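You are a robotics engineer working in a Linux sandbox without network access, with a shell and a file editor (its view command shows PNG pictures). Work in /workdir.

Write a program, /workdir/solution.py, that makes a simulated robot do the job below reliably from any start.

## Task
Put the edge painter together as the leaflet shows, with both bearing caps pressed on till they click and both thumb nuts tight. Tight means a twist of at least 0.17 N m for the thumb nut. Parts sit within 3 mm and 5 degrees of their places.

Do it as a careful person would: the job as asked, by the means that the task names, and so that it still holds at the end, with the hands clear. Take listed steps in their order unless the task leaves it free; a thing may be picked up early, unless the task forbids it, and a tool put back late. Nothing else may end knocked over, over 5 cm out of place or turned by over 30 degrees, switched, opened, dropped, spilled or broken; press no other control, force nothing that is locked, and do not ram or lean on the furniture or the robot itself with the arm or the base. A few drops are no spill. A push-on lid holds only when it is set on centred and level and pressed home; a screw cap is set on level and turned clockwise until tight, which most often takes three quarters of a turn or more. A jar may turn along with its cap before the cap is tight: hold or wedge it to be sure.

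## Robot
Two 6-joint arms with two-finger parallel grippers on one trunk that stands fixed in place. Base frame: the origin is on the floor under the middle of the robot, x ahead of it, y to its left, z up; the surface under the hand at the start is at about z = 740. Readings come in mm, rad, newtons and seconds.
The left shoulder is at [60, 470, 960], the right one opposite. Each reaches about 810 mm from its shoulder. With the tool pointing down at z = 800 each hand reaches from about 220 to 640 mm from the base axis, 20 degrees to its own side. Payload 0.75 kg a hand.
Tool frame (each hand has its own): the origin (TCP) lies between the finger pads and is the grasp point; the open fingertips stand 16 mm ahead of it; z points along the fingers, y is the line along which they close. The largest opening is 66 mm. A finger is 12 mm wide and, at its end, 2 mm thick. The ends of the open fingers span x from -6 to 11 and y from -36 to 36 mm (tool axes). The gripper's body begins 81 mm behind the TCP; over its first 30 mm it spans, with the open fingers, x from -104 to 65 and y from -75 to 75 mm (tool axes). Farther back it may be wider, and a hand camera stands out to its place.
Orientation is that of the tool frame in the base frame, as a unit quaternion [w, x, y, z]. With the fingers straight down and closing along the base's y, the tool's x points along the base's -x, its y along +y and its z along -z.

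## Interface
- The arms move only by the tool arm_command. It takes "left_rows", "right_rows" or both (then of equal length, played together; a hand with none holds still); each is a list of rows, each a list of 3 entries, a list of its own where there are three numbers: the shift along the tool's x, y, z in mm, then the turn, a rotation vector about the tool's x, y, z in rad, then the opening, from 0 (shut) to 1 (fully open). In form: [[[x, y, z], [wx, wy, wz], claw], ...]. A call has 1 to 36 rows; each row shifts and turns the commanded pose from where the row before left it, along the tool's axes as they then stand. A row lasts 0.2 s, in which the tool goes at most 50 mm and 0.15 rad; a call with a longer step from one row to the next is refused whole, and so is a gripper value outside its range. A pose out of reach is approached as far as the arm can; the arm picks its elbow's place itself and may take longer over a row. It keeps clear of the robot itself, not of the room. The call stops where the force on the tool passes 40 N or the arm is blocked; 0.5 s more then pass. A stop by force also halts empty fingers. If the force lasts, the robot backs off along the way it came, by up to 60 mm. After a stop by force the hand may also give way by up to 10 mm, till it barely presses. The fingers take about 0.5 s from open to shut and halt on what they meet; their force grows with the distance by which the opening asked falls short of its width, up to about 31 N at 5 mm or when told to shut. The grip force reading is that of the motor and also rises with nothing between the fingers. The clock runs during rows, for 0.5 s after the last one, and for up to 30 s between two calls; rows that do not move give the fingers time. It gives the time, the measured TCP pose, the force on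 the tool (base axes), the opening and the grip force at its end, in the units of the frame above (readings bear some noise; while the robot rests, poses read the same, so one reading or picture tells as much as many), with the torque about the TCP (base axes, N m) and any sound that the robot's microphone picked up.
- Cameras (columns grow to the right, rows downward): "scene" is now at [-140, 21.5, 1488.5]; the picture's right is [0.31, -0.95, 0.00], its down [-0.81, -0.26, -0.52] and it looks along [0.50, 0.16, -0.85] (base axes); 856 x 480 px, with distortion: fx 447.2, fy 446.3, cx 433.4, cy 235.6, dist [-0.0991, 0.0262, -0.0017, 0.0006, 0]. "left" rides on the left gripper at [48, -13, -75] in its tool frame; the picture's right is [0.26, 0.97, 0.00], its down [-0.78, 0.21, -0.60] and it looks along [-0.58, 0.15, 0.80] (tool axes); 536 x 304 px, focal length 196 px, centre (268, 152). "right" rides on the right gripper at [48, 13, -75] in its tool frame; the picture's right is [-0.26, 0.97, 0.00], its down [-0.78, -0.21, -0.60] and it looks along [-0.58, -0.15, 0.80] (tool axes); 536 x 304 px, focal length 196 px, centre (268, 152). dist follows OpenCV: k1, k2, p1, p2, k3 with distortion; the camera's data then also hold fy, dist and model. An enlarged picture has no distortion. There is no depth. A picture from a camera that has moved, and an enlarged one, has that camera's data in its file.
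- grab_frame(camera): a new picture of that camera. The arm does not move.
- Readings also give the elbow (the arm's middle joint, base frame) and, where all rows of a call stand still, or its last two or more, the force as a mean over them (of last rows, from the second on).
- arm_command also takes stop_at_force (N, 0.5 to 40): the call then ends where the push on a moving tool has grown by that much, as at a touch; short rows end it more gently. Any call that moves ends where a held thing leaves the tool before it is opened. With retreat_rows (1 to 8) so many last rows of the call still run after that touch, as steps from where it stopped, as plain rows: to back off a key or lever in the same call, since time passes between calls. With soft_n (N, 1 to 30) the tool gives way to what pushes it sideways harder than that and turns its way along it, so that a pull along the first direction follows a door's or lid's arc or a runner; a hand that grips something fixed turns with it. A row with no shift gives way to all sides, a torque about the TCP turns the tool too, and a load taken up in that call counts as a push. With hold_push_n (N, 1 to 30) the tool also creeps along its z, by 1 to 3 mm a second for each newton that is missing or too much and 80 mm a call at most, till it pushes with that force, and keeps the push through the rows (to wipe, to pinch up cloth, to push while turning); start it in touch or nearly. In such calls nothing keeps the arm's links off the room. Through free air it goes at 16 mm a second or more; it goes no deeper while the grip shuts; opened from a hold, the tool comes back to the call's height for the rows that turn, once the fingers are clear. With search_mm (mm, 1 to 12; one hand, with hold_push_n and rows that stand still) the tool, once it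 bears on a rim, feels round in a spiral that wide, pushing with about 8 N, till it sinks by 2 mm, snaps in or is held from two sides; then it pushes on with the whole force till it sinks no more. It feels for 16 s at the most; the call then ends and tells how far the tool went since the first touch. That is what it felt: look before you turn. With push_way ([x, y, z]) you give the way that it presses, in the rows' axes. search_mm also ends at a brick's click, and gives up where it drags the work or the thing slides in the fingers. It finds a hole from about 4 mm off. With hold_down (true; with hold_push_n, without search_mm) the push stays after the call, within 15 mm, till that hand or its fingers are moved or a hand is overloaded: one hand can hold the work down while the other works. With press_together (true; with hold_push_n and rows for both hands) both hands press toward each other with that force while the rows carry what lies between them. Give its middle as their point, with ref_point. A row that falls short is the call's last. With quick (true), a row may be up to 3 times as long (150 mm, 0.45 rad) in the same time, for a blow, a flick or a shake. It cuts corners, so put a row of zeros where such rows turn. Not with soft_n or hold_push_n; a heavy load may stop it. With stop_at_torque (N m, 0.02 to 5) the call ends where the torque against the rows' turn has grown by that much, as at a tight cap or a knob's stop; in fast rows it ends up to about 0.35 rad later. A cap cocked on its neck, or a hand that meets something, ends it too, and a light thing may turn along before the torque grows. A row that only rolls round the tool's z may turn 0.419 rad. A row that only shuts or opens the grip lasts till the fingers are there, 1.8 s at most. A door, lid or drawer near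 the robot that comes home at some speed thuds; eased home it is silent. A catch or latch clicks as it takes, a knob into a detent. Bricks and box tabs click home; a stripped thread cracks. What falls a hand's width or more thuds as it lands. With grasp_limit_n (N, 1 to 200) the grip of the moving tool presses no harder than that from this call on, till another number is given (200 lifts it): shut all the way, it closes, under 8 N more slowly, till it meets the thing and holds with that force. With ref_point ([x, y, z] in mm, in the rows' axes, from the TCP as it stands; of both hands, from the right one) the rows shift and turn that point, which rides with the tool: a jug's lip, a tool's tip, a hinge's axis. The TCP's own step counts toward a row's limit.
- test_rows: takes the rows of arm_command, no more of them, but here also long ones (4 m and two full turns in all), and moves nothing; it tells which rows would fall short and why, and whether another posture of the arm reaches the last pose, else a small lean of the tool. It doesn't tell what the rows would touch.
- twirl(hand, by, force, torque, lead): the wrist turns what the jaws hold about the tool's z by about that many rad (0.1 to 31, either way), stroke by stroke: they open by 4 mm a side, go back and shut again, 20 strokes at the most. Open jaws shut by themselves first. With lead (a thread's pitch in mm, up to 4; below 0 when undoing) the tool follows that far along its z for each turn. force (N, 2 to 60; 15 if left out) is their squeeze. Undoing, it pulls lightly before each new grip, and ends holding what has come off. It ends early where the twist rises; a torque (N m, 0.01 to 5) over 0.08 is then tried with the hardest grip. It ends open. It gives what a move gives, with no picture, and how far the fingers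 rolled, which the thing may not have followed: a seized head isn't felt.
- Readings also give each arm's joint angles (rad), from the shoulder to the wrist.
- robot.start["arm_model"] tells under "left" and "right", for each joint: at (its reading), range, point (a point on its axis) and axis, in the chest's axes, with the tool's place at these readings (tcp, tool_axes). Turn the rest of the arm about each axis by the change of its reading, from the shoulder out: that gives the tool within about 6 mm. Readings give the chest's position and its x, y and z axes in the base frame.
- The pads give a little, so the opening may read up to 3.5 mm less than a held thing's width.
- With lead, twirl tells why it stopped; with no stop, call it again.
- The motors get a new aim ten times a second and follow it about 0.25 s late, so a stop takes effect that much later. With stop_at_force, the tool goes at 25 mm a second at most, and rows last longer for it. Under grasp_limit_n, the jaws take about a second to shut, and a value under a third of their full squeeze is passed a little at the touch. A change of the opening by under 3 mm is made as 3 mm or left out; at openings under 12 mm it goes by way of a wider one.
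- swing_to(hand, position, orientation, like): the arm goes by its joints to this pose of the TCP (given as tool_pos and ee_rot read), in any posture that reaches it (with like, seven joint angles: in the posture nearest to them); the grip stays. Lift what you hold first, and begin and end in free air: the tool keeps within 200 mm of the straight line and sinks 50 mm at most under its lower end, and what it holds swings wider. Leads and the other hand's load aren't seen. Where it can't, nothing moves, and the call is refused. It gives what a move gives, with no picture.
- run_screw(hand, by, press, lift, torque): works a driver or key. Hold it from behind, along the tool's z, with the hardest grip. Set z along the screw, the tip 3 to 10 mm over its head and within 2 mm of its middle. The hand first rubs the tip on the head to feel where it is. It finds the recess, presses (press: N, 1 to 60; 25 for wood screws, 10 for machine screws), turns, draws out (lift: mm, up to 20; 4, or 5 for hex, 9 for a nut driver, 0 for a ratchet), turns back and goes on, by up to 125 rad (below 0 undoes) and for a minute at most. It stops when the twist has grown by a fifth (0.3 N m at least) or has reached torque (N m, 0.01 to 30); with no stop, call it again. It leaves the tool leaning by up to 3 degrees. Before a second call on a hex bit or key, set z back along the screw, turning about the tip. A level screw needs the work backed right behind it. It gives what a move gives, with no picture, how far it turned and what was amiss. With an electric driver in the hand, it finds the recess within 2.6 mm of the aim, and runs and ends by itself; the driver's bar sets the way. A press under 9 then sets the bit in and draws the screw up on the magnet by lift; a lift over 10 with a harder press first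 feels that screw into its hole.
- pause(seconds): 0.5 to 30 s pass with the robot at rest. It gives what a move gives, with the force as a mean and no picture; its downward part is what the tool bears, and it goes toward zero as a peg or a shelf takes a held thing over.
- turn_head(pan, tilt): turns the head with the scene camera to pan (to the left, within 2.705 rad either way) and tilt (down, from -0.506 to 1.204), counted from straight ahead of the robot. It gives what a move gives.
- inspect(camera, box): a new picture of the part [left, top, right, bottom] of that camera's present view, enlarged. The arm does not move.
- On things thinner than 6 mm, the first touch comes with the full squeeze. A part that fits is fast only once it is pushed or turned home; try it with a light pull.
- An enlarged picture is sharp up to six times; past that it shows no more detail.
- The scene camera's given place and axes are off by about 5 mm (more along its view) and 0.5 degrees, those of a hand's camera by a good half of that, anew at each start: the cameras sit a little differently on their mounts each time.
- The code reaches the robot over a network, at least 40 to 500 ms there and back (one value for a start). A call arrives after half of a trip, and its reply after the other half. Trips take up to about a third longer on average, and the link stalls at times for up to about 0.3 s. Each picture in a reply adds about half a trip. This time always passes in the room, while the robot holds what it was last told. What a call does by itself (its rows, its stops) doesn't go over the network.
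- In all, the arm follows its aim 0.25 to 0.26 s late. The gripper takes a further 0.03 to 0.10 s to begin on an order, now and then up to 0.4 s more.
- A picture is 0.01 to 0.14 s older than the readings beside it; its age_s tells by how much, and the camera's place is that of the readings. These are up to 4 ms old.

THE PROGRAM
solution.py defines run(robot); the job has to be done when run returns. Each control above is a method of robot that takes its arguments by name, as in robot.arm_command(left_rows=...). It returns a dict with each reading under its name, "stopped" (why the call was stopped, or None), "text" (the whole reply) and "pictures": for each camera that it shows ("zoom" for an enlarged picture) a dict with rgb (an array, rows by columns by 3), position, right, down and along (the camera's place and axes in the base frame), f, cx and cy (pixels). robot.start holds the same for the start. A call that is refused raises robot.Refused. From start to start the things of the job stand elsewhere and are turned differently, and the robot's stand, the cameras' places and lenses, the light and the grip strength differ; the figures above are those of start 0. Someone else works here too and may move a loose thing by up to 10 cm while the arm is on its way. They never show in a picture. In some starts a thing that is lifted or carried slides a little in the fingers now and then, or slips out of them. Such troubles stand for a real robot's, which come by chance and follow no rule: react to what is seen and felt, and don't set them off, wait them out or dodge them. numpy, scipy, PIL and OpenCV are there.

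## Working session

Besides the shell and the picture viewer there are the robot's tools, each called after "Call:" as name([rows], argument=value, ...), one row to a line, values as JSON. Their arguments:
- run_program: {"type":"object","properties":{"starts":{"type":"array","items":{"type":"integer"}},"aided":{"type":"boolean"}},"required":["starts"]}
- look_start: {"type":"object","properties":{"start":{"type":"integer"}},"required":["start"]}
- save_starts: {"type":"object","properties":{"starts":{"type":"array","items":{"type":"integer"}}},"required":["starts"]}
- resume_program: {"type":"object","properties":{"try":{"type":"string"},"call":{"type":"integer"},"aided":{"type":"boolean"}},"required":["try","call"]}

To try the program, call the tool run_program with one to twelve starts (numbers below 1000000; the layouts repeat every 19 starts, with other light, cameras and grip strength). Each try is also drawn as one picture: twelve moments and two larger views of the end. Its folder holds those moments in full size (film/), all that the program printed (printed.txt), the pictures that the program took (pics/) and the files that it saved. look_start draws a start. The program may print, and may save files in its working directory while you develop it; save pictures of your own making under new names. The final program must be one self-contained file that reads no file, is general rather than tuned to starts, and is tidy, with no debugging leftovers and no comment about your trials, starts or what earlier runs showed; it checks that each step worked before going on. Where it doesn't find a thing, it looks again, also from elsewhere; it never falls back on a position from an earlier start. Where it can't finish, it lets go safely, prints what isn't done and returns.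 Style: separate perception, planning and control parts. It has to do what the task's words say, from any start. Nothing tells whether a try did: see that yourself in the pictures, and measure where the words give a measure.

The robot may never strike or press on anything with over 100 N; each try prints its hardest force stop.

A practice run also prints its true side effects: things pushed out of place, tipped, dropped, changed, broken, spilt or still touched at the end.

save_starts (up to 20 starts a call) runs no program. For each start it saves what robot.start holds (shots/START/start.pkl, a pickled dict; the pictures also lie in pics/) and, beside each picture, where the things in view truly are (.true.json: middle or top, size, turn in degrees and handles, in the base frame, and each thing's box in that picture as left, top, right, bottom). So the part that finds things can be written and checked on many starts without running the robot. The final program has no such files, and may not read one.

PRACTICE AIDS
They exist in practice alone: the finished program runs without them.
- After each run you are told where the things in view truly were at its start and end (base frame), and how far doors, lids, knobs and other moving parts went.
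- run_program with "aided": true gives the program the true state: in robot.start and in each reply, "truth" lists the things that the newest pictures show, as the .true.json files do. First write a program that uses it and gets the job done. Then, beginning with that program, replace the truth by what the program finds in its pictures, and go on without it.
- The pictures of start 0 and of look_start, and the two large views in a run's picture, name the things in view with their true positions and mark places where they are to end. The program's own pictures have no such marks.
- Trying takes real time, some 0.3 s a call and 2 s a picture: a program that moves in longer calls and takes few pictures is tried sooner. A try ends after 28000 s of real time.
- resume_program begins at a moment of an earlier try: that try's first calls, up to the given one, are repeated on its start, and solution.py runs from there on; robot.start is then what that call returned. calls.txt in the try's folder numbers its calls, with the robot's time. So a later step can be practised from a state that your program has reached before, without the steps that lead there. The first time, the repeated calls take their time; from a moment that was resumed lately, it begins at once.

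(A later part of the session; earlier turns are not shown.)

```bash
cd /workdir && cat src/c_shape.py src/d_parts.py
```

```text
# ======================================================================== models

class Shape:
    """A rigid thing: sample points on its edges, and convex solids that block the view and the way.

    An edge sample holds its place, its direction, the normals of the two faces that meet there, the
    radius by which it is rounded, a weight and a kind.
    """
    EDGE, BARREL, LINE = 0, 1, 2

    def __init__(self, spacing):
        self.spacing = spacing
        self.samples = np.zeros((0, 15))
        self.solids = []
        self.skin = np.zeros((0, 3))

    def _add(self, points, along, first, second, radius, weight, kind):
        block = np.zeros((len(points), 15))
        for k, column in enumerate((points, along, first, second)):
            block[:, 3 * k:3 * k + 3] = column
        block[:, 12:] = radius, weight, kind
        self.samples = np.vstack([self.samples, block])

    def edge(self, a, b, first, second, radius=0.0, weight=1.0, kind=EDGE, trim=0.6):
        a, b = np.asarray(a, float), np.asarray(b, float)
        length = norm(b - a)
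        count = max(1, round((length - 2 * trim) / self.spacing))
        along = (b - a) / length
        places = trim + (np.arange(count) + 0.5) / count * (length - 2 * trim)
        inward = radius * (np.asarray(first) + second) / (1 + np.dot(first, second)) if kind == self.EDGE else 0
        self._add(a - inward + places[:, None] * along, along, first, second, radius, weight, kind)

    def ring(self, centre, axis, radius, hole=False, weight=1.0, rounding=0.0):
        """The rim of a round face that looks along axis, or of a hole in such a face."""
        count = max(10, round(2 * np.pi * radius / self.spacing))
        u = unit(np.cross(axis, EX if abs(axis[0]) < 0.9 else EY))
        angles = np.arange(count)[:, None] * 2 * np.pi / count
        out = np.cos(angles) * u + np.sin(angles) * np.cross(axis, u)
        side = -out if hole else out
        self._add(centre + radius * out - rounding * (side + axis), np.cross(axis, out), axis, side, rounding, weight, self.EDGE)

    def solid(self, points, shrink=0.15):
        """The hull of the points. It hides things only where they lie deeper behind it than shrink."""
        hull = ConvexHull(points)
        planes = np.unique(hull.equations.round(5), axis=0)
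        self.solids.append(np.column_stack([planes, planes[:, 3] + shrink]))
        pairs = {tuple(sorted(np.delete(face, k))) for face, near, plane in zip(hull.simplices, hull.neighbors, hull.equations)
                 for k in range(3) if not np.allclose(plane, hull.equations[near[k]], atol=1e-4)}
        lines = [np.linspace(a, b, min(2 + int(norm(b - a) / 5), 14)) for a, b in hull.points[sorted(pairs)]]
        self.skin = np.unique(np.vstack([self.skin] + lines).round(2), axis=0)

    def join(self, other, place, edges=True):
        """Takes in another shape that stands at a pose."""
        r, t = place[:3, :3], place[:3, 3]
        if edges:
            s = other.samples
            self.samples = np.vstack([self.samples, np.hstack([apply(place, s[:, :3]), s[:, 3:6] @ r.T, s[:, 6:9] @ r.T,
                                                               s[:, 9:12] @ r.T, s[:, 12:]])])
        for planes in other.solids:
            normals = planes[:, :3] @ r.T
            self.solids.append(np.hstack([normals, planes[:, 3:] - (normals @ t)[:, None]]))
        self.skin = np.vstack([self.skin, apply(place, other.skin)])
        return self

    def block(self, low, high, shrink=0.15):
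        self.solid(corners(low, high), shrink)

    def prism(self, outline, axis, start, end, radius=0.0, weights=(1, 1, 1), corner=0.0):
        """Edges of an outline (anticlockwise about the axis) drawn out from start to end.

        The weights are those of the edges at the start, along the axis and at the end.
        """
        w = np.eye(3)[axis]
        points = np.asarray(outline, float) @ np.eye(3)[[(axis + 1) % 3, (axis + 2) % 3]]
        following = np.roll(points, -1, 0)
        normals = unit(np.cross(following - points, w))
        for k, (a, b, n) in enumerate(zip(points, following, normals)):
            for level, facing, weight in ((start, -w, weights[0]), (end, w, weights[2])):
                if weight and norm(b - a) > 2 * corner + 1.5:
                    self.edge(a + level * w, b + level * w, facing, n, radius, weight, trim=0.6 + 0.7 * max(corner, radius))
            if weights[1] and np.cross(normals[k - 1], n) @ w > 0:
                self.edge(a + start * w, a + end * w, normals[k - 1], n, max(corner, radius), weights[1], trim=0.6 + radius)

    def box(self, low, high, radius=0.0, weights=(1, 1, 1), corner=0.0):
        outline = [(low[0], low[1]), (high[0], low[1]), (high[0], high[1]), (low[0], high[1])]
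        self.prism(outline, 2, low[2], high[2], radius, weights, corner)
        self.block(low, high, 0.15 + 0.45 * max(radius, corner))

    def cylinder(self, start, end, radius, weights=(1, 1, 1), rounding=0.0):
        start, end = np.asarray(start, float), np.asarray(end, float)
        axis = unit(end - start)
        for centre, facing, weight in ((start, -axis, weights[0]), (end, axis, weights[2])):
            if weight:
                self.ring(centre, facing, radius, weight=weight, rounding=rounding)
        if weights[1]:
            for side in (1, -1):
                self.edge(start, end, 0, 0, side * radius, weights[1], self.BARREL, 0.5 + rounding)
        u = unit(np.cross(axis, EX if abs(axis[0]) < 0.9 else EY))
        rim = np.array([rot(axis * k * np.pi / 6) @ u * radius for k in range(12)])
        self.solid(np.vstack([start + rim, end + rim]), 0.1 + 0.4 * rounding)

    def seen_from(self, eye):
        """Places, directions, weights and kinds of the samples that face the eye, and which are outlines."""
        s = self.samples
        points, along, first, second = s[:, 0:3], s[:, 3:6], s[:, 6:9], s[:, 9:12]
        radius, weight, kind = s[:, 12:13], s[:, 13], s[:, 14]
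        sight = unit(eye - points)
        a, b = (first * sight).sum(1), (second * sight).sum(1)
        across = unit(np.cross(along, sight))
        middle = unit(first + second)
        outline = (kind == self.BARREL) | ((kind == self.EDGE) & (np.minimum(a, b) < 0.06))
        sign = np.where((across * middle).sum(1) < 0, -1.0, 1.0)[:, None]
        points = points + radius * np.where(outline[:, None], across * sign, middle)
        facing = (kind != self.EDGE) | (np.maximum(a, b) > 0.1)
        facing &= np.abs((along * sight).sum(1)) < 0.97
        weight = weight * np.where((kind == self.EDGE) & ~outline, 0.6 / (1 + radius[:, 0]) ** 2, 1.0)
        return points[facing], along[facing], weight[facing], kind[facing], outline[facing]

    def _planes(self):
        return np.vstack(self.solids), np.cumsum([0] + [len(s) for s in self.solids[:-1]])

    def distance(self, points):
        """How far the nearest of the points is from the solids at least; below zero if it lies inside."""
        outside = np.maximum(self.skin.min(0) - points, points - self.skin.max(0)).max(1)
        near = points[outside < 12]
        if not len(near):
            return outside.min()
        planes, starts = self._planes()
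        return np.maximum.reduceat(near @ planes[:, :3].T + planes[:, 3], starts, 1).min()

    def clearance(self, other, place):
        """The room between this shape and another that stands at a pose."""
        return min(self.distance(apply(place, other.skin)), other.distance(apply(inv(place), self.skin)))

    def hides(self, points, eye):
        """Whether the solids stand between each point and the eye."""
        hidden = np.zeros(len(points), bool)
        if self.solids and len(points):
            planes, starts = self._planes()
            here = points @ planes[:, :3].T + planes[:, 4]
            there = eye @ planes[:, :3].T + planes[:, 4]
            crossing = here / np.where(np.abs(here - there) < 1e-9, 1e-9, here - there)
            enter = np.where(here > 0, np.where(there > 0, 2.0, crossing), 0.0)
            leave = np.where((here <= 0) & (there > 0), crossing, 1.0)
            hidden = (np.maximum.reduceat(enter, starts, 1) < np.minimum.reduceat(leave, starts, 1)).any(1)
        return hidden



def bearing_posts(shape, half, inner, outer, foot, top, slot):
    """Two posts across the y axis, each with a slot for the roller's axle that ends at the height slot."""
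    outline = [(foot, -half), (top, -half), (top, -3.5), (slot, -3.5), (slot, 3.5), (top, 3.5), (top, half), (foot, half)]
    for near, far in ((inner, outer), (-outer, -inner)):
        shape.prism(outline, 1, near, far, 0.5)
        shape.block((-half, near, 0), (half, far, slot), 0.4)
        for side in (1, -1):
            shape.block((3.5 * side, near, 0), (half * side, far, top), 0.4)


def frame_shape():
    shape = Shape(2.0)
    shape.box((-80, -42, 0), (80, 42, 12), 1.0, (0.6, 1, 1))
    bearing_posts(shape, 15, 18.5, 28.5, 12, 45.5, 35.5)
    for k in (1, -1):
        for x in (9, -9):
            shape.cylinder((x, 23.5 * k, 45.5), (x, 23.5 * k, 52), 1.5, (0, 0.4, 0.3), 1.0)
        shape.cylinder((62 * k, 28 * k, 12), (62 * k, 28 * k, 50), 8, (0.3, 1, 1.5))
        shape.cylinder((62 * k, 28 * k, 50), (62 * k, 28 * k, 65), 2.9, (0, 1, 0.5), 1.5)
        shape.box((31 * k - 2, -15, 12), (31 * k + 2, 15, 16), 0.3, (0.3, 0.5, 1))
    return shape


def trough_shape():
    shape = Shape(1.5)
    shape.prism([(-28, -18), (28, -18), (28, 18), (-28, 18)], 2, 0, 22, 1.0, corner=3)
    shape.prism([(-25, -15), (-25, 15), (25, 15), (25, -15)], 2, 0, 22, 0.8, (0, 0, 1), 1.5)
    for k in (1, -1):
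        shape.block((25 * k, -16, 0), (28 * k, 16, 22), 0.6)
        shape.block((-26, 15 * k, 0), (26, 18 * k, 22), 0.6)
    shape.block((-26, -16, 0), (26, 16, 3), 0.6)
    return shape


def wiper_shape():
    shape = Shape(1.0)
    shape.prism([(0, -8.5), (22, -8.5), (22, 8.5), (0, 8.5), (0, 2), (9, 2), (9, -2), (0, -2)], 1, -14.5, 14.5, 0.4)
    shape.block((-8.5, -14.5, 9), (8.5, 14.5, 22), 0.35)
    for k in (1, -1):
        shape.block((2 * k, -14.5, 0), (8.5 * k, 14.5, 22), 0.35)
    return shape


def roller_shape():
    shape = Shape(1.5)
    shape.cylinder((0, -12, 0), (0, 12, 0), 16.1, rounding=1.0)
    for k in (1, -1):
        shape.cylinder((0, 12 * k, 0), (0, 17.2 * k, 0), 4, (0.5, 1, 0.5), 0.5)
        shape.cylinder((0, 17.2 * k, 0), (0, 28 * k, 0), 2.95, (0, 1, 1), 0.3)
    return shape


def cradle_shape():
    shape = Shape(1.5)
    shape.box((-25, -30, 0), (25, 30, 4.7), 0.8, (0.6, 1, 1))
    bearing_posts(shape, 12, 20, 28.2, 4.7, 27.7, 21)
    return shape


def cap_shape():
    shape = Shape(0.8)
    shape.box((-15, -5, -6), (15, 5, 6), 0.3, corner=2)
    for x in (9, -9):
        shape.ring(np.array([x, 0, -6]), -EZ, 2.4, True, 0.4)
    return shape


def deck_shape():
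    shape = Shape(2.0)
    for k in (1, -1):
        outline = k * np.array([(30, -17, 0), (76.3, -17, 0), (76.3, 40.8, 0), (48, 40.8, 0), (48, 17, 0), (30, 17, 0)])
        for a, b in zip(outline, outline[1:]):
            out = unit(np.cross(b - a, EZ))
            shape.edge(a + 3 * EZ, b + 3 * EZ, EZ, out, trim=3)
            shape.edge(a, b, -EZ, out, weight=0.3, trim=3)
        shape.edge((14.2 * k, -13, 3), (14.2 * k, 13, 3), EZ, -k * EX)
        shape.ring(np.array([62 * k, 28 * k, 3]), EZ, 3.2, True, 1.5)
        shape.block((14.2 * k, -17, 0), (76.3 * k, 17, 3))
        shape.block((48 * k, 0, 0), (76.3 * k, 40.8 * k, 3))
        shape.box((-30, 15.35 * k - 1.65, 0), (30, 15.35 * k + 1.65, 16.7), 0.4, (0.3, 1, 1))
    return shape


def nut_shape():
    shape = Shape(0.8)
    shape.cylinder((0, 0, -7), (0, 0, 7), 10.9, rounding=0.6)
    for k in (1, -1):
        shape.ring(7 * k * EZ, k * EZ, 3.3, True)
    return shape


def mat_shape(whole):
    """The cutting mat of this workplace, about its middle, and the two mats beside it.

    Either their far and side outlines, or the outlines and lines as far as nothing is likely to lie on them.
    """
    shape = Shape(5.0)
    for low, high, first in ((-240, 240, -180), (270, 750, 310), (-780, -300, -720)):
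        shape.prism([(-200, low), (200, low), (200, high), (-200, high)], 2, -1, 0, weights=(0, 0, 1))
        for x in (-188, *range(-170, 140, 50)):
            shape.edge((x, low + 14, 0), (x, high - 14, 0), EZ, EZ, kind=Shape.LINE)
        for y in (low + 12, high - 12, *range(first, high - 15, 50)):
            shape.edge((-186, y, 0), (160, y, 0), EZ, EZ, kind=Shape.LINE)
    x, y, kind = shape.samples[:, [0, 1, 14]].T
    shape.samples = shape.samples[(kind == Shape.EDGE) & (x > -150) if whole else (x < 165) & (y > -345) & (y < 420)]
    return shape


def plate_shape():
    """The plate on which the robot's arms stand, in the base frame."""
    shape = Shape(1.0)
    shape.block((-100, -700, 780), (195, 700, 800))
    return shape


class Gripper:
    """The hand, in the axes of its tool."""
    TIP, TIP_HALF_WIDTH, WIDEST = np.array([4.1, 0.0, 15.35]), 4.7, 66.0
    _shapes = {}

    @classmethod
    def shape(cls, gap):
        gap = round(gap * 5) / 5
        if gap not in cls._shapes:
            shape = cls._shapes[gap] = Shape(1.5)
            for side in (1, -1):
                cls._add_finger(shape, side, gap)
            shape.block((-104, -75, -120), (65, 75, -81), 25)
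            shape.block((-50, -50, -250), (50, 50, -120))
        return cls._shapes[gap]

    @staticmethod
    def _add_finger(shape, side, gap):
        def point(x, z, thickness=0.0):
            return np.array([x, side * (gap / 2 - 0.2 + 0.098 * (15.35 - z) + thickness), z])

        front, back, heel = point(8.7, 15.35), point(-0.55, 15.35), point(-21.95, -45)
        outer, knuckle = point(8.7, 15.35, 3.5), point(19.7, -32.75, 15.7)
        for a, b, weight in ((front, back, 2), (back, heel, 1), (outer, outer + 0.6 * (knuckle - outer), 1),
                             (point(1.5, 2), point(10.3, -37.1), 0.5)):
            shape.edge(a, b, 0, 0, 0, weight, Shape.BARREL)
        shape.solid([front, back, outer, point(-0.55, 15.35, 2), point(-24.5, -53), point(-24.5, -53, 19), point(19.7, -32.75),
                     knuckle, point(17.6, -53), point(17.6, -53, 19)], -1.0)
        shape.block(point(9.6, -37, 0.5), point(25.6, -53, 20), -0.5)
        shape.block(point(-24, -50), point(20, -81, 19))


class Pinch:
    """A way to hold a thing, from any side round the line along which the fingers close.

    The fingers aim at a point. reach tells how far past it their tips may go: toward the bottom and the other three
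    sides in turn, or one figure for all sides. Only a pinch that fits can put the thing on its seat.
    """

    def __init__(self, close, width, point, reach, dislike=0.0, fits=True):
        self.close, self.width, self.point, self.reach, self.dislike = close, width, point, reach, dislike
        self.misfit = 0.0 if fits else np.inf

    def grips(self):
        """Poses of the tool in the thing's axes."""
        bottom = -EZ if abs(self.close[2]) < 0.5 else -EX
        sides = [rot(self.close * k * np.pi / 2) @ bottom for k in range(4)]
        for step, close in itertools.product(range(48), (self.close, -self.close)):
            ahead = rot(self.close * step * np.pi / 24) @ bottom
            axes = np.column_stack([np.cross(close, ahead), close, ahead])
            depth = self.reach if np.isscalar(self.reach) else min(
                (room - Gripper.TIP_HALF_WIDTH * abs(side @ axes[:, 0])) / (side @ ahead)
                for side, room in zip(sides, self.reach) if side @ ahead > 0.55)
            yield pose(self.point + depth * ahead - axes @ Gripper.TIP, axes)


class Kind:
    """What is known of one kind of thing.

    colour: its brightness, redness and yellowness against the mat's, and their tolerances. rests: its poses on the
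    table, the likeliest first; it may be put down in the first few, its stages. twins: turns after which it looks the
    same. axle: the axis about which it is round.
    """

    def __init__(self, name, shape, colour, rests, pinches=(), stages=1, twins=(np.eye(4), turn(EZ, np.pi)), axle=None):
        self.name, self.shape, self.colour, self.twins, self.axle = name, shape, np.array(colour), twins, axle
        self.rests = [shift(z=-apply(r, shape.skin)[:, 2].min()) @ r for r in rests]
        self.stages = self.rests[:stages]
        self.radius = np.linalg.norm(shape.skin[:, :2], axis=1).max()
        pairs = [(grip, pinch) for pinch in pinches for grip in pinch.grips()]
        self.grips = np.array([grip for grip, _ in pairs])
        self.widths, self.dislikes, self.misfits = (np.array([getattr(pinch, name) for _, pinch in pairs]) for name in ("width", "dislike", "misfit"))

    def box(self, place, margin):
        """The corners of a box round it at a pose."""
        return apply(place, corners(self.shape.skin.min(0) - margin, self.shape.skin.max(0) + margin))

    def sits(self, place, seat):
        """Whether a measured pose is that of a seat, as nearly as a picture can tell."""
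        miss = offset(place, seat)
        turned = norm(miss[3:]) if self.axle is None else angle_between(place[:3, :3] @ self.axle, seat[:3, :3] @ self.axle)
        return abs(miss[2]) < 2.2 and norm(miss[:2]) < 3 and turned < 5 * DEG

    def headings(self, rest):
        """The turns about the vertical in which it looks different in this rest."""
        up = rest[2, :3]
        if self.axle is not None and abs(self.axle @ up) > 0.9:
            return [0.0]
        halved = self.axle is not None or (abs(up[2]) > 0.9 and len(self.twins) > 1)
        return np.arange(0, np.pi if halved else 2 * np.pi, min(4 / self.radius, np.pi / 14))


UPRIGHT, ON_SIDE, ON_END, OVERTURNED = np.eye(4), turn(EX, np.pi / 2), turn(EY, np.pi / 2), turn(EX, np.pi)
BLUE, WHITE = ((-0.1, -0.28, -0.34), (0.6, 0.13, 0.13)), ((0.55, 0.09, 0.09), (0.35, 0.13, 0.13))
RED, BLACK = ((-0.3, 1.1, 0.2), (0.9, 0.55, 0.3)), ((-1.0, 0.12, 0.12), (0.72, 0.2, 0.22))
BRASS, WOOD = ((-0.1, 0.33, 1.1), (1.0, 0.2, 0.48)), ((-0.15, 0.37, 0.8), (0.6, 0.15, 0.33))
IN_CRADLE = shift(z=24)

FRAME = Kind("frame", frame_shape(), BLUE, [UPRIGHT], [Pinch(EY, 57, (0, 0, 30), (6, 8, 6, 8))])
TROUGH = Kind("trough", trough_shape(), WHITE, [UPRIGHT, ON_SIDE, OVERTURNED], [
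    Pinch(EX, 56, (0, 0, 12), (4, 10, 6, 10)), Pinch(EY, 36, (0, 0, 11), (6, 10, 6, 10), fits=False),
    *(Pinch(EX, 56, (0, y, 15), (4, 4, 4, 4), 3.0, False) for y in (8, -8))], 2)
WIPER = Kind("wiper", wiper_shape(), RED, [UPRIGHT, ON_END, ON_SIDE, OVERTURNED], [
    Pinch(EX, 17, (0, 0, 13), (5, 9, 6, 9)), Pinch(EY, 29, (0, 0, 15), (4, 5, 4, 5), 0.2)], 3)
ROLLER = Kind("roller", roller_shape(), BRASS, [UPRIGHT], [
    Pinch(EY, 24, (0, 0, 0), -7.0), Pinch(EX, 32, (0, 0, 0), (6, 9, 6, 9), 3.0, False)], axle=EY)
CRADLE = Kind("cradle", cradle_shape(), WOOD, [UPRIGHT])
FULL_CRADLE = Kind("cradle", cradle_shape().join(ROLLER.shape, IN_CRADLE), WOOD, [UPRIGHT])
CAP = Kind("bearing cap", cap_shape(), BLACK, [ON_SIDE, UPRIGHT, OVERTURNED], [
    Pinch(EX, 30, (0, 0, 0), (3.5, 2.8, 3.5, 2.8)), Pinch(EY, 10, (0, 0, 0), (3.5, 10, 3.5, 10), 0.5, False),
    Pinch(EZ, 12, (0, 0, 0), (10, 2.8, 10, 2.8), 0.5, False)], 2)
DECK = Kind("deck", deck_shape(), WHITE, [UPRIGHT], [
    Pinch(EY, 34, (0, 0, 10), (0.5, 20, 4, 20)), *(Pinch(EY, 34, (x, 0, 9), (6, 10, 4, 10), 2.0, False) for x in (20, -20))])
NUT = Kind("thumb nut", nut_shape(), BRASS, [UPRIGHT, ON_SIDE], [
    Pinch(rot(EZ * k * np.pi / 4) @ EY, 22, (0, 0, 0), (4, 7, 4, 7)) for k in range(4)], twins=(UPRIGHT, OVERTURNED), axle=EZ)
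MAT, MAT_OUTLINE, PLATE = mat_shape(False), mat_shape(True), plate_shape()

SEATS = {TROUGH: [shift(z=12)], WIPER: [shift(26.5, 0, 24), shift(-26.5, 0, 24)], ROLLER: [shift(z=38.5)],
         CAP: [shift(0, 23.5, 51.5), shift(0, -23.5, 51.5)], DECK: [shift(z=50)], NUT: [shift(62, 28, 60), shift(-62, -28, 60)]}
ENTRY = {TROUGH: 33.5, WIPER: 10.0, ROLLER: 10.0, CAP: 6.5, DECK: 15.0, NUT: 12.0}  # height over the seat at which it meets the frame
THREAD_LENGTH, THREAD_PITCH = 6.3, 1.0
REST_HEIGHT = {CAP: 1.5, NUT: THREAD_LENGTH}  # height over the seat at which it rests till it is fastened
```

```bash
cd /workdir && cat src/e_fit.py src/f_world.py src/g_calib.py
```

```text
# ======================================================================== perception: fitting models to pictures

class Picture:
    """A picture without distortion, with its lens and the pose that the robot gives for its camera."""

    def __init__(self, data):
        self.rgb = np.asarray(data["rgb"], np.float32)
        self.f = float(data["f"])
        self.centre = np.array([data["cx"], data["cy"]], float) - 0.5
        u, _, v = np.linalg.svd(np.column_stack([data["right"], data["down"], data["along"]]))
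        self.camera = pose(data["position"], u @ v)
        self.size = np.array(self.rgb.shape[1::-1])
        if data.get("dist") is not None:
            lens = np.array([[self.f, 0, self.centre[0]], [0, data.get("fy", self.f), self.centre[1]], [0, 0, 1]])
            ideal = lens.copy()
            ideal[1, 1] = self.f
            self.rgb = cv2.undistort(self.rgb, lens, np.asarray(data["dist"], float), None, ideal)
        self.tone = 16 * np.sqrt(cv2.GaussianBlur(self.rgb, (0, 0), 0.6).clip(0) + 4)
        self.drift = np.eye(4)
        self._evidence = {}

    def project(self, points):
        """Pixels of points that are given in the camera's axes."""
        return self.centre + self.f * points[..., :2] / np.maximum(points[..., 2:], 1.0)

    def rays(self, pixels):
        flat = (np.asarray(pixels, float) - self.centre) / self.f
        return np.concatenate([flat, np.ones(flat.shape[:-1] + (1,))], -1)

    def contains(self, pixels, margin=0):
        return ((pixels >= margin) & (pixels <= self.size - 1 - margin)).all(-1)

    def sample(self, image, pixels):
        grid = pixels.reshape(len(pixels), -1, 2).astype(np.float32)
        values = cv2.remap(image, grid, None, cv2.INTER_LINEAR, borderMode=cv2.BORDER_REPLICATE)
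        return values.reshape(pixels.shape[:-1] + image.shape[2:])

    def evidence(self, reach):
        """For each of eight directions, a map of how clearly an edge of that direction runs within reach."""
        if reach not in self._evidence:
            right, down = (cv2.Sobel(self.tone, cv2.CV_32F, *d, scale=1 / 8) for d in ((1, 0), (0, 1)))
            slopes = [np.linalg.norm(np.cos(a) * down - np.sin(a) * right, axis=2) for a in np.arange(8) * np.pi / 8]
            disc = cv2.getStructuringElement(cv2.MORPH_ELLIPSE, (2 * (reach // 2) + 1,) * 2)
            maps = []
            for k in range(8):
                edge = cv2.GaussianBlur(slopes[k] - 1.5 * slopes[k - 4], (0, 0), 0.8).clip(0)
                edge = cv2.GaussianBlur(cv2.dilate(edge ** 2 / (edge ** 2 + 2.5 ** 2), disc), (0, 0), 0.5 * reach)
                maps.append(edge - 0.6 * cv2.blur(edge, (8 * reach + 1,) * 2))
            self._evidence[reach] = np.pad(np.array(maps), ((0, 0), (1, 1), (1, 1)))
        return self._evidence[reach]

    def agreement(self, views, points, along, weight, reach):
        """How well edge samples agree with the picture when each of many poses carries them into the camera's axes."""
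        maps, scores = self.evidence(reach), []
        points, along = points.astype(np.float32), along.astype(np.float32)
        for part in np.array_split(views.astype(np.float32), 1 + len(views) * len(points) // 200000):
            seen, way = part[:, :3, :3] @ points.T + part[:, :3, 3:], part[:, :3, :3] @ along.T
            flat = seen[:, :2] / np.maximum(seen[:, 2:], 1.0)
            way = way[:, :2] - flat * way[:, 2:]
            direction = np.rint(np.arctan2(way[:, 1], way[:, 0]) * (8 / np.pi)).astype(int) % 8
            column, row = ((self.f * flat[:, k] + (self.centre[k] + 1.5)).clip(0, self.size[k] + 1).astype(int) for k in (0, 1))
            scores.append(maps[direction, row, column] @ weight)
        return np.concatenate(scores) / max(weight.sum(), 1e-6)


class Body:
    """A shape at a pose. With a covariance a fit may move it; a body that is not shown only hides others."""

    def __init__(self, shape, place, covariance=None, shown=True):
        self.shape, self.pose, self.prior, self.shown = shape, place, place, shown
        self.covariance = covariance
        self.information = None if covariance is None else np.linalg.inv(covariance)
        self.support, self.count = 0.0, 0


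class Traces:
    """For one picture: the visible edge samples of all bodies, and the edges found across each of them."""
    PEAKS = 5

    def __init__(self, picture, camera, bodies, reach, stride=1):
        self.picture = picture
        to_camera = inv(camera.pose @ picture.drift)
        blockers = bodies + [camera] * (camera.shape is not None)
        eyes = [inv(to_camera @ body.pose)[:3, 3] for body in blockers]
        blocks = []
        for index, body in enumerate(bodies):
            if not body.shown or not len(body.shape.samples):
                continue
            points, along, weight, kind, outline = (c[::stride] for c in body.shape.seen_from(eyes[index]))
            seen = apply(to_camera @ body.pose, points)
            keep = np.flatnonzero((seen[:, 2] > 25) & picture.contains(picture.project(seen), 3))
            for other, eye in zip(blockers, eyes):
                keep = keep[~other.shape.hides(apply(inv(other.pose) @ body.pose, points[keep]), eye)]
            pixels = picture.project(seen[keep])
            ahead = picture.project(apply(to_camera @ body.pose, points[keep] + 0.1 * along[keep])) - pixels
            apart = np.linalg.norm(ahead, axis=1) * 10 * body.shape.spacing * stride
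            blocks.append(np.column_stack([np.full(len(keep), index), points[keep], pixels, unit(ahead),
                                           weight[keep] * np.clip(apart / 4, 0.2, 1.0), kind[keep], outline[keep], along[keep]]))
        table = np.vstack(blocks) if blocks else np.zeros((0, 14))
        self.body, self.points, self.pixels = table[:, 0].astype(int), table[:, 1:4], table[:, 4:6]
        self.along, self.weight = table[:, 6:8], table[:, 8]
        self.across = self.along[:, ::-1] * [1, -1]
        self.line, self.outline, self.direction = table[:, 9] == Shape.LINE, table[:, 10] > 0, table[:, 11:]
        if len(table) and reach:
            self._search(int(np.ceil(reach)) + 3)

    def _search(self, reach):
        steps = np.arange(-reach, reach + 1.0)
        grid = (self.pixels[:, None, None] + steps[None, :, None, None] * self.across[:, None, None]
                + np.arange(-2.4, 2.5, 1.2)[None, None, :, None] * self.along[:, None, None])
        profile = self.picture.sample(self.picture.tone, grid).mean(2)
        slope = np.linalg.norm(profile[:, 3:-1] - profile[:, 1:-3], axis=2) / 2
        grey = profile.mean(2)
        ridge = 2.5 * (grey[:, 2:-2] - np.maximum(grey[:, 4:], grey[:, :-4]) * 0.5 - (grey[:, 4:] + grey[:, :-4]) * 0.25)
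        response = np.where(self.line[:, None], ridge, slope)
        left, mid, right = response[:, :-2], response[:, 1:-1], response[:, 2:]
        height = np.where((mid > left) & (mid >= right), mid.clip(0), 0)
        place = steps[3:-3] + 0.5 * (left - right) / np.minimum(left - 2 * mid + right, -1e-6)
        best = np.argsort(-height, 1)[:, :self.PEAKS + reach // 6]
        height = np.take_along_axis(height, best, 1)
        self.found = np.take_along_axis(place, best, 1).clip(-reach, reach)
        self.strength = height ** 2 / (height ** 2 + 5.0 ** 2) * np.sqrt(height / (height.max(1, keepdims=True) + 1e-6))

    def linearise(self, camera, bodies):
        """Each sample's shift across its edge since the search, and how that grows as its body or the camera moves."""
        places = np.array([body.pose for body in bodies])[self.body]
        lever = np.einsum("nij,nj->ni", places[:, :3, :3], self.points)
        world = lever + places[:, :3, 3]
        view = camera.pose @ self.picture.drift
        seen = apply(inv(view), world)
        moved = ((self.picture.project(seen) - self.pixels) * self.across).sum(1)
        depth = np.maximum(seen[:, 2:], 1.0)
        gradient = self.picture.f / depth * np.column_stack([self.across, -(self.across * seen[:, :2] / depth).sum(1)])
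        gradient = gradient @ view[:3, :3].T
        return (moved, np.hstack([gradient, np.cross(lever, gradient)]),
                -np.hstack([gradient, np.cross(world - camera.pose[:3, 3], gradient)]))

    def match(self, moved, blur):
        """The distance from each sample to the edge that suits it, and the trust in that edge."""
        gaps = self.found - moved[:, None]
        liking = self.strength * np.exp(-0.5 * (gaps / blur) ** 2)
        total = liking.sum(1)
        return (liking * gaps).sum(1) / (total + 1e-9), total / (total + 0.15)


def fit(pictures, camera, bodies, blurs=(5.0, 3.0, 1.8, 1.1)):
    """Moves the camera and the bodies, as far as their spreads allow, till their edges lie on the pictures' edges.

    All pictures come from the same camera pose. Each body is told which share of its edges was found.
    """
    free = [b for b in [camera] + bodies if b.information is not None]
    slot = {id(b): slice(6 * k, 6 * k + 6) for k, b in enumerate(free)}
    traces, normal = [], np.eye(6 * len(free))
    for blur in blurs:
        traces = [Traces(p, camera, bodies, 2.5 * blur + 1, 2 if blur > 2.5 else 1) for p in pictures]
        traces = [t for t in traces if len(t.body)]
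        for _ in range(5):
            normal, right = np.zeros((6 * len(free),) * 2), np.zeros(6 * len(free))
            for b in free:
                normal[slot[id(b)], slot[id(b)]] = b.information
                right[slot[id(b)]] = b.information @ offset(b.prior, b.pose)
            for trace in traces:
                moved, by_body, by_camera = trace.linearise(camera, bodies)
                gap, trust = trace.match(moved, blur)
                jacobian = np.zeros((len(gap), len(right)))
                if id(camera) in slot:
                    jacobian[:, slot[id(camera)]] = by_camera
                for index, b in enumerate(bodies):
                    if id(b) in slot:
                        jacobian[trace.body == index, slot[id(b)]] = by_body[trace.body == index]
                weighted = jacobian * (trust * trace.weight / blur ** 2)[:, None]
                normal += weighted.T @ jacobian
                right += weighted.T @ gap
            step = np.linalg.solve(normal, right)
            for b in free:
                b.pose = nudged(b.pose, 1.3 * step[slot[id(b)]])
    covariance = np.linalg.inv(normal)
    for b in free:
        b.covariance = covariance[slot[id(b)], slot[id(b)]]
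    hits, totals, counts = np.zeros((3, len(bodies)))
    for trace in traces:
        trust = trace.match(trace.linearise(camera, bodies)[0], 0.9)[1]
        hits += np.bincount(trace.body, trust * trace.weight, len(bodies))
        totals += np.bincount(trace.body, trace.weight, len(bodies))
        counts += np.bincount(trace.body, minlength=len(bodies))
    for b, hit, total, count in zip(bodies, hits, totals, counts):
        b.support, b.count = hit / max(total, 1e-6), int(count)
    camera.support, camera.count = hits.sum() / max(totals.sum(), 1e-6), int(counts.sum())


def scattered(places, covariance, count, random):
    """Poses drawn at random round the given ones."""
    steps = random.multivariate_normal(np.zeros(6), covariance, count * len(places))
    steps[::count] = 0
    result = np.repeat(places, count, 0)
    result[:, :3, :3] = Rotation.from_rotvec(steps[:, 3:]).as_matrix() @ result[:, :3, :3]
    result[:, :3, 3] += steps[:, :3]
    return result


def wide_fit(pictures, camera, bodies, mover, tries=3000):
    """A fit in which the mover, the camera or a body, may be far off. The first picture is searched for it."""
    random = np.random.default_rng(0)
    trace = Traces(pictures[0], camera, bodies, 0)
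    own = np.flatnonzero([mover is camera or bodies[k] is mover for k in trace.body])
    if len(own) < 8:
        return fit(pictures, camera, bodies)
    own = own[::1 + len(own) // 400]
    places = np.array([body.pose if mover is camera else np.eye(4) for body in bodies])[trace.body[own]]
    points = np.einsum("nij,nj->ni", places[:, :3, :3], trace.points[own]) + places[:, :3, 3]
    along = np.einsum("nij,nj->ni", places[:, :3, :3], trace.direction[own])
    best = mover.pose[None]
    for scale, count, reach, keep in ((1.2, tries, 6, 24), (0.3, tries // 24, 4, 12), (0.12, tries // 24, 2, 4)):
        guesses = scattered(best, scale ** 2 * mover.covariance, count, random)
        views = np.linalg.inv(guesses) if mover is camera else inv(camera.pose) @ guesses
        scores = pictures[0].agreement(views, points, along, trace.weight[own], reach)
        if len(best) > 1:
            champions = scores.reshape(-1, count).argmax(1) + count * np.arange(len(best))
            guesses, scores = guesses[champions], scores[champions]
        best = guesses[np.argsort(-scores)[:keep]]
    starts, results = [body.pose for body in bodies], []
    for guess in [mover.pose, *best]:
        for body, start in zip(bodies, starts):
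            body.pose = start
        mover.pose = guess
        fit(pictures[:1], camera, bodies, (3.0, 1.8, 1.1))
        miss = offset(mover.pose, mover.prior)
        results.append((mover.support - 0.002 * miss @ mover.information @ miss, [b.pose for b in [camera] + bodies]))
    for body, place in zip([camera] + bodies, max(results, key=lambda result: result[0])[1]):
        body.pose = place
    fit(pictures, camera, bodies, (3.0, 1.8, 1.1))



# ======================================================================== perception: what is where

class Trouble(Exception):
    """A step did not work."""


class Thing:
    """One part. It is loose on the table, in a hand, seated on the frame at the pose seat, or lost and without a pose."""

    def __init__(self, kind):
        self.kind, self.pose, self.covariance = kind, None, None
        self.seat, self.held, self.done = None, False, False
        self.seen, self.examined = False, False
        self.empty_places, self.failures = [], 0

    def put(self, place, millimetres, degrees):
        """Notes that it stands at a pose, as surely as the figures say."""
        self.pose, self.covariance = place, spread((millimetres, millimetres, 0.1), (0.1, 0.1, degrees))

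    @property
    def loose(self):
        return self.pose is not None and self.seat is None and not self.held


class World:
    """The workplace: the mat, the parts, and the room that they leave."""
    TABLE = 740.0
    ABOVE_ALL = TABLE + 92

    def __init__(self):
        self.mat = None
        self.frame, self.cradle, self.roller, self.deck, self.trough, self.wiper = map(Thing, (FRAME, CRADLE, ROLLER, DECK, TROUGH, WIPER))
        self.caps, self.nuts = [Thing(CAP), Thing(CAP)], [Thing(NUT), Thing(NUT)]
        self.things = [self.frame, self.cradle, self.roller, self.deck, self.trough, self.wiper, *self.nuts, *self.caps]

    def assembly(self, without=None):
        """The frame with what is seated on it, as one shape."""
        shape = Shape(FRAME.shape.spacing).join(FRAME.shape, np.eye(4))
        for thing in self.things:
            if thing.seat is not None and thing is not without:
                shape.join(thing.kind.shape, thing.seat)
        return shape

    def open_seats(self, kind):
        """The poses on the frame that a thing of this kind may still take."""
        taken = [thing.seat[:3, 3] for thing in self.things if thing.kind is kind and thing.seat is not None]
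        spins = [np.eye(4)] if kind.axle is None else [turn(kind.axle, k * np.pi / 24) for k in range(-6, 7)]
        carrier = shift(self.trough.seat[0, 3] if kind is WIPER and self.trough.seat is not None else 0)
        return np.array([carrier @ seat @ twin @ spin for seat in SEATS[kind] if all(norm(seat[:2, 3] - other[:2]) > 5 for other in taken)
                         for twin in kind.twins for spin in spins])

    def lost(self):
        return [thing for thing in self.things if thing.pose is None and thing.seat is None]

    def standing(self, without=None):
        """The things that stand on the table, each with its shape."""
        return [(thing, self.assembly(without) if thing is self.frame else thing.kind.shape)
                for thing in self.things if thing.loose and thing is not without]

    def room(self, points):
        """How far each point keeps from the table, the robot's base plate, the leaflets and the neighbours' work."""
        x, y, z = np.moveaxis(apply(inv(self.mat), points), -1, 0)
        plate = np.maximum(points[..., 0] - 195, points[..., 2] - 850)
        return np.minimum.reduce([z, plate, 0.8 * (170 + 0.72 * z - x), np.maximum(302 - y, z - 32),
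                                  np.maximum(y + 351, z - 35), np.maximum(y + 395, z - 62)])

    def clearance(self, shape, place, standing):
        """The room that a shape at a pose has among the standing things."""
        return min([shape.clearance(other, inv(place) @ thing.pose) for thing, other in standing], default=np.inf)


class Calibration:
    """A Kalman filter for where a tool truly is at given joint readings.

    Its state: the joints' offsets, their bending under load, errors in the poses of the shoulder and of the
    fingers, and a rest that fades as the arm moves on.
    """
    OFFSETS, BENDING, SHOULDER, FINGERS, REST = slice(0, 6), slice(6, 12), slice(12, 18), slice(18, 24), slice(24, 30)
    REST_SPREAD = spread(0.6, 0.12)

    def __init__(self, linkage):
        self.linkage = linkage
        self.state = np.zeros(30)
        self.covariance = np.diag(np.r_[np.array([0.8, 0.8, 0.8, 2.5, 2.5, 2.5, 0.001, 0.08, 0.15, 0.5, 0.5, 0.001]) * DEG, np.zeros(18)] ** 2)
        for block, covariance in ((self.SHOULDER, spread(5, 0.3)), (self.FINGERS, spread(0.7, 0.2)), (self.REST, self.REST_SPREAD)):
            self.covariance[block, block] = covariance

    def _ends(self, state):
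        shoulder = pose(self.linkage.shoulder)
        return nudged(shoulder, state[self.SHOULDER]) @ inv(shoulder), nudged(np.eye(4), state[self.FINGERS])

    def tool(self, q, state=None):
        state = self.state if state is None else state
        before, after = self._ends(state)
        bent = q + state[self.OFFSETS] + state[self.BENDING] * self.linkage.loads(q)
        return nudged(before @ self.linkage.tool(bent) @ after, state[self.REST])

    def rough_joints(self, tools):
        before, after = self._ends(self.state)
        typical = self.state[self.OFFSETS] + self.state[self.BENDING] * np.array([0, 7, 3.3, 0, 0, 0])
        return self.linkage.joints(inv(before) @ tools @ inv(after)) - typical

    def joints(self, tool):
        """The readings at which the tool has this pose; NaN if it is out of reach."""
        before, after = self._ends(self.state)
        bent = self.linkage.joints(inv(before) @ nudged(tool, -self.state[self.REST]) @ inv(after))
        return bent - self.state[self.OFFSETS] - self.state[self.BENDING] * self.linkage.loads(np.nan_to_num(bent))

    def fade(self, travel):
        kept = np.exp(-travel / 0.5)
        self.state[self.REST] *= kept
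        self.covariance[self.REST] *= kept
        self.covariance[:, self.REST] *= kept
        self.covariance[self.REST, self.REST] += (1 - kept ** 2) * self.REST_SPREAD

    def doubt(self, amount):
        self.covariance[self.REST, self.REST] += amount * spread(3, 0.7)

    def _slopes(self, q, mount):
        camera = self.tool(q) @ mount
        return np.column_stack([offset(self.tool(q, self.state + 1e-4 * step) @ mount, camera) * 1e4 for step in np.eye(30)])

    def camera(self, q, mount):
        """The pose of the hand's camera, and its covariance."""
        slopes = self._slopes(q, mount)
        return self.tool(q) @ mount, slopes @ self.covariance @ slopes.T

    def learn(self, q, mount, camera):
        """Takes in the camera's fitted pose."""
        slopes = self._slopes(q, mount)
        expected = slopes @ self.covariance @ slopes.T
        gain = self.covariance @ slopes.T @ np.linalg.inv(expected)
        for _ in range(3):
            self.state += gain @ offset(camera.pose, self.tool(q) @ mount)
        self.covariance -= gain @ (expected - camera.covariance) @ gain.T
        self.covariance = (self.covariance + self.covariance.T) / 2
```

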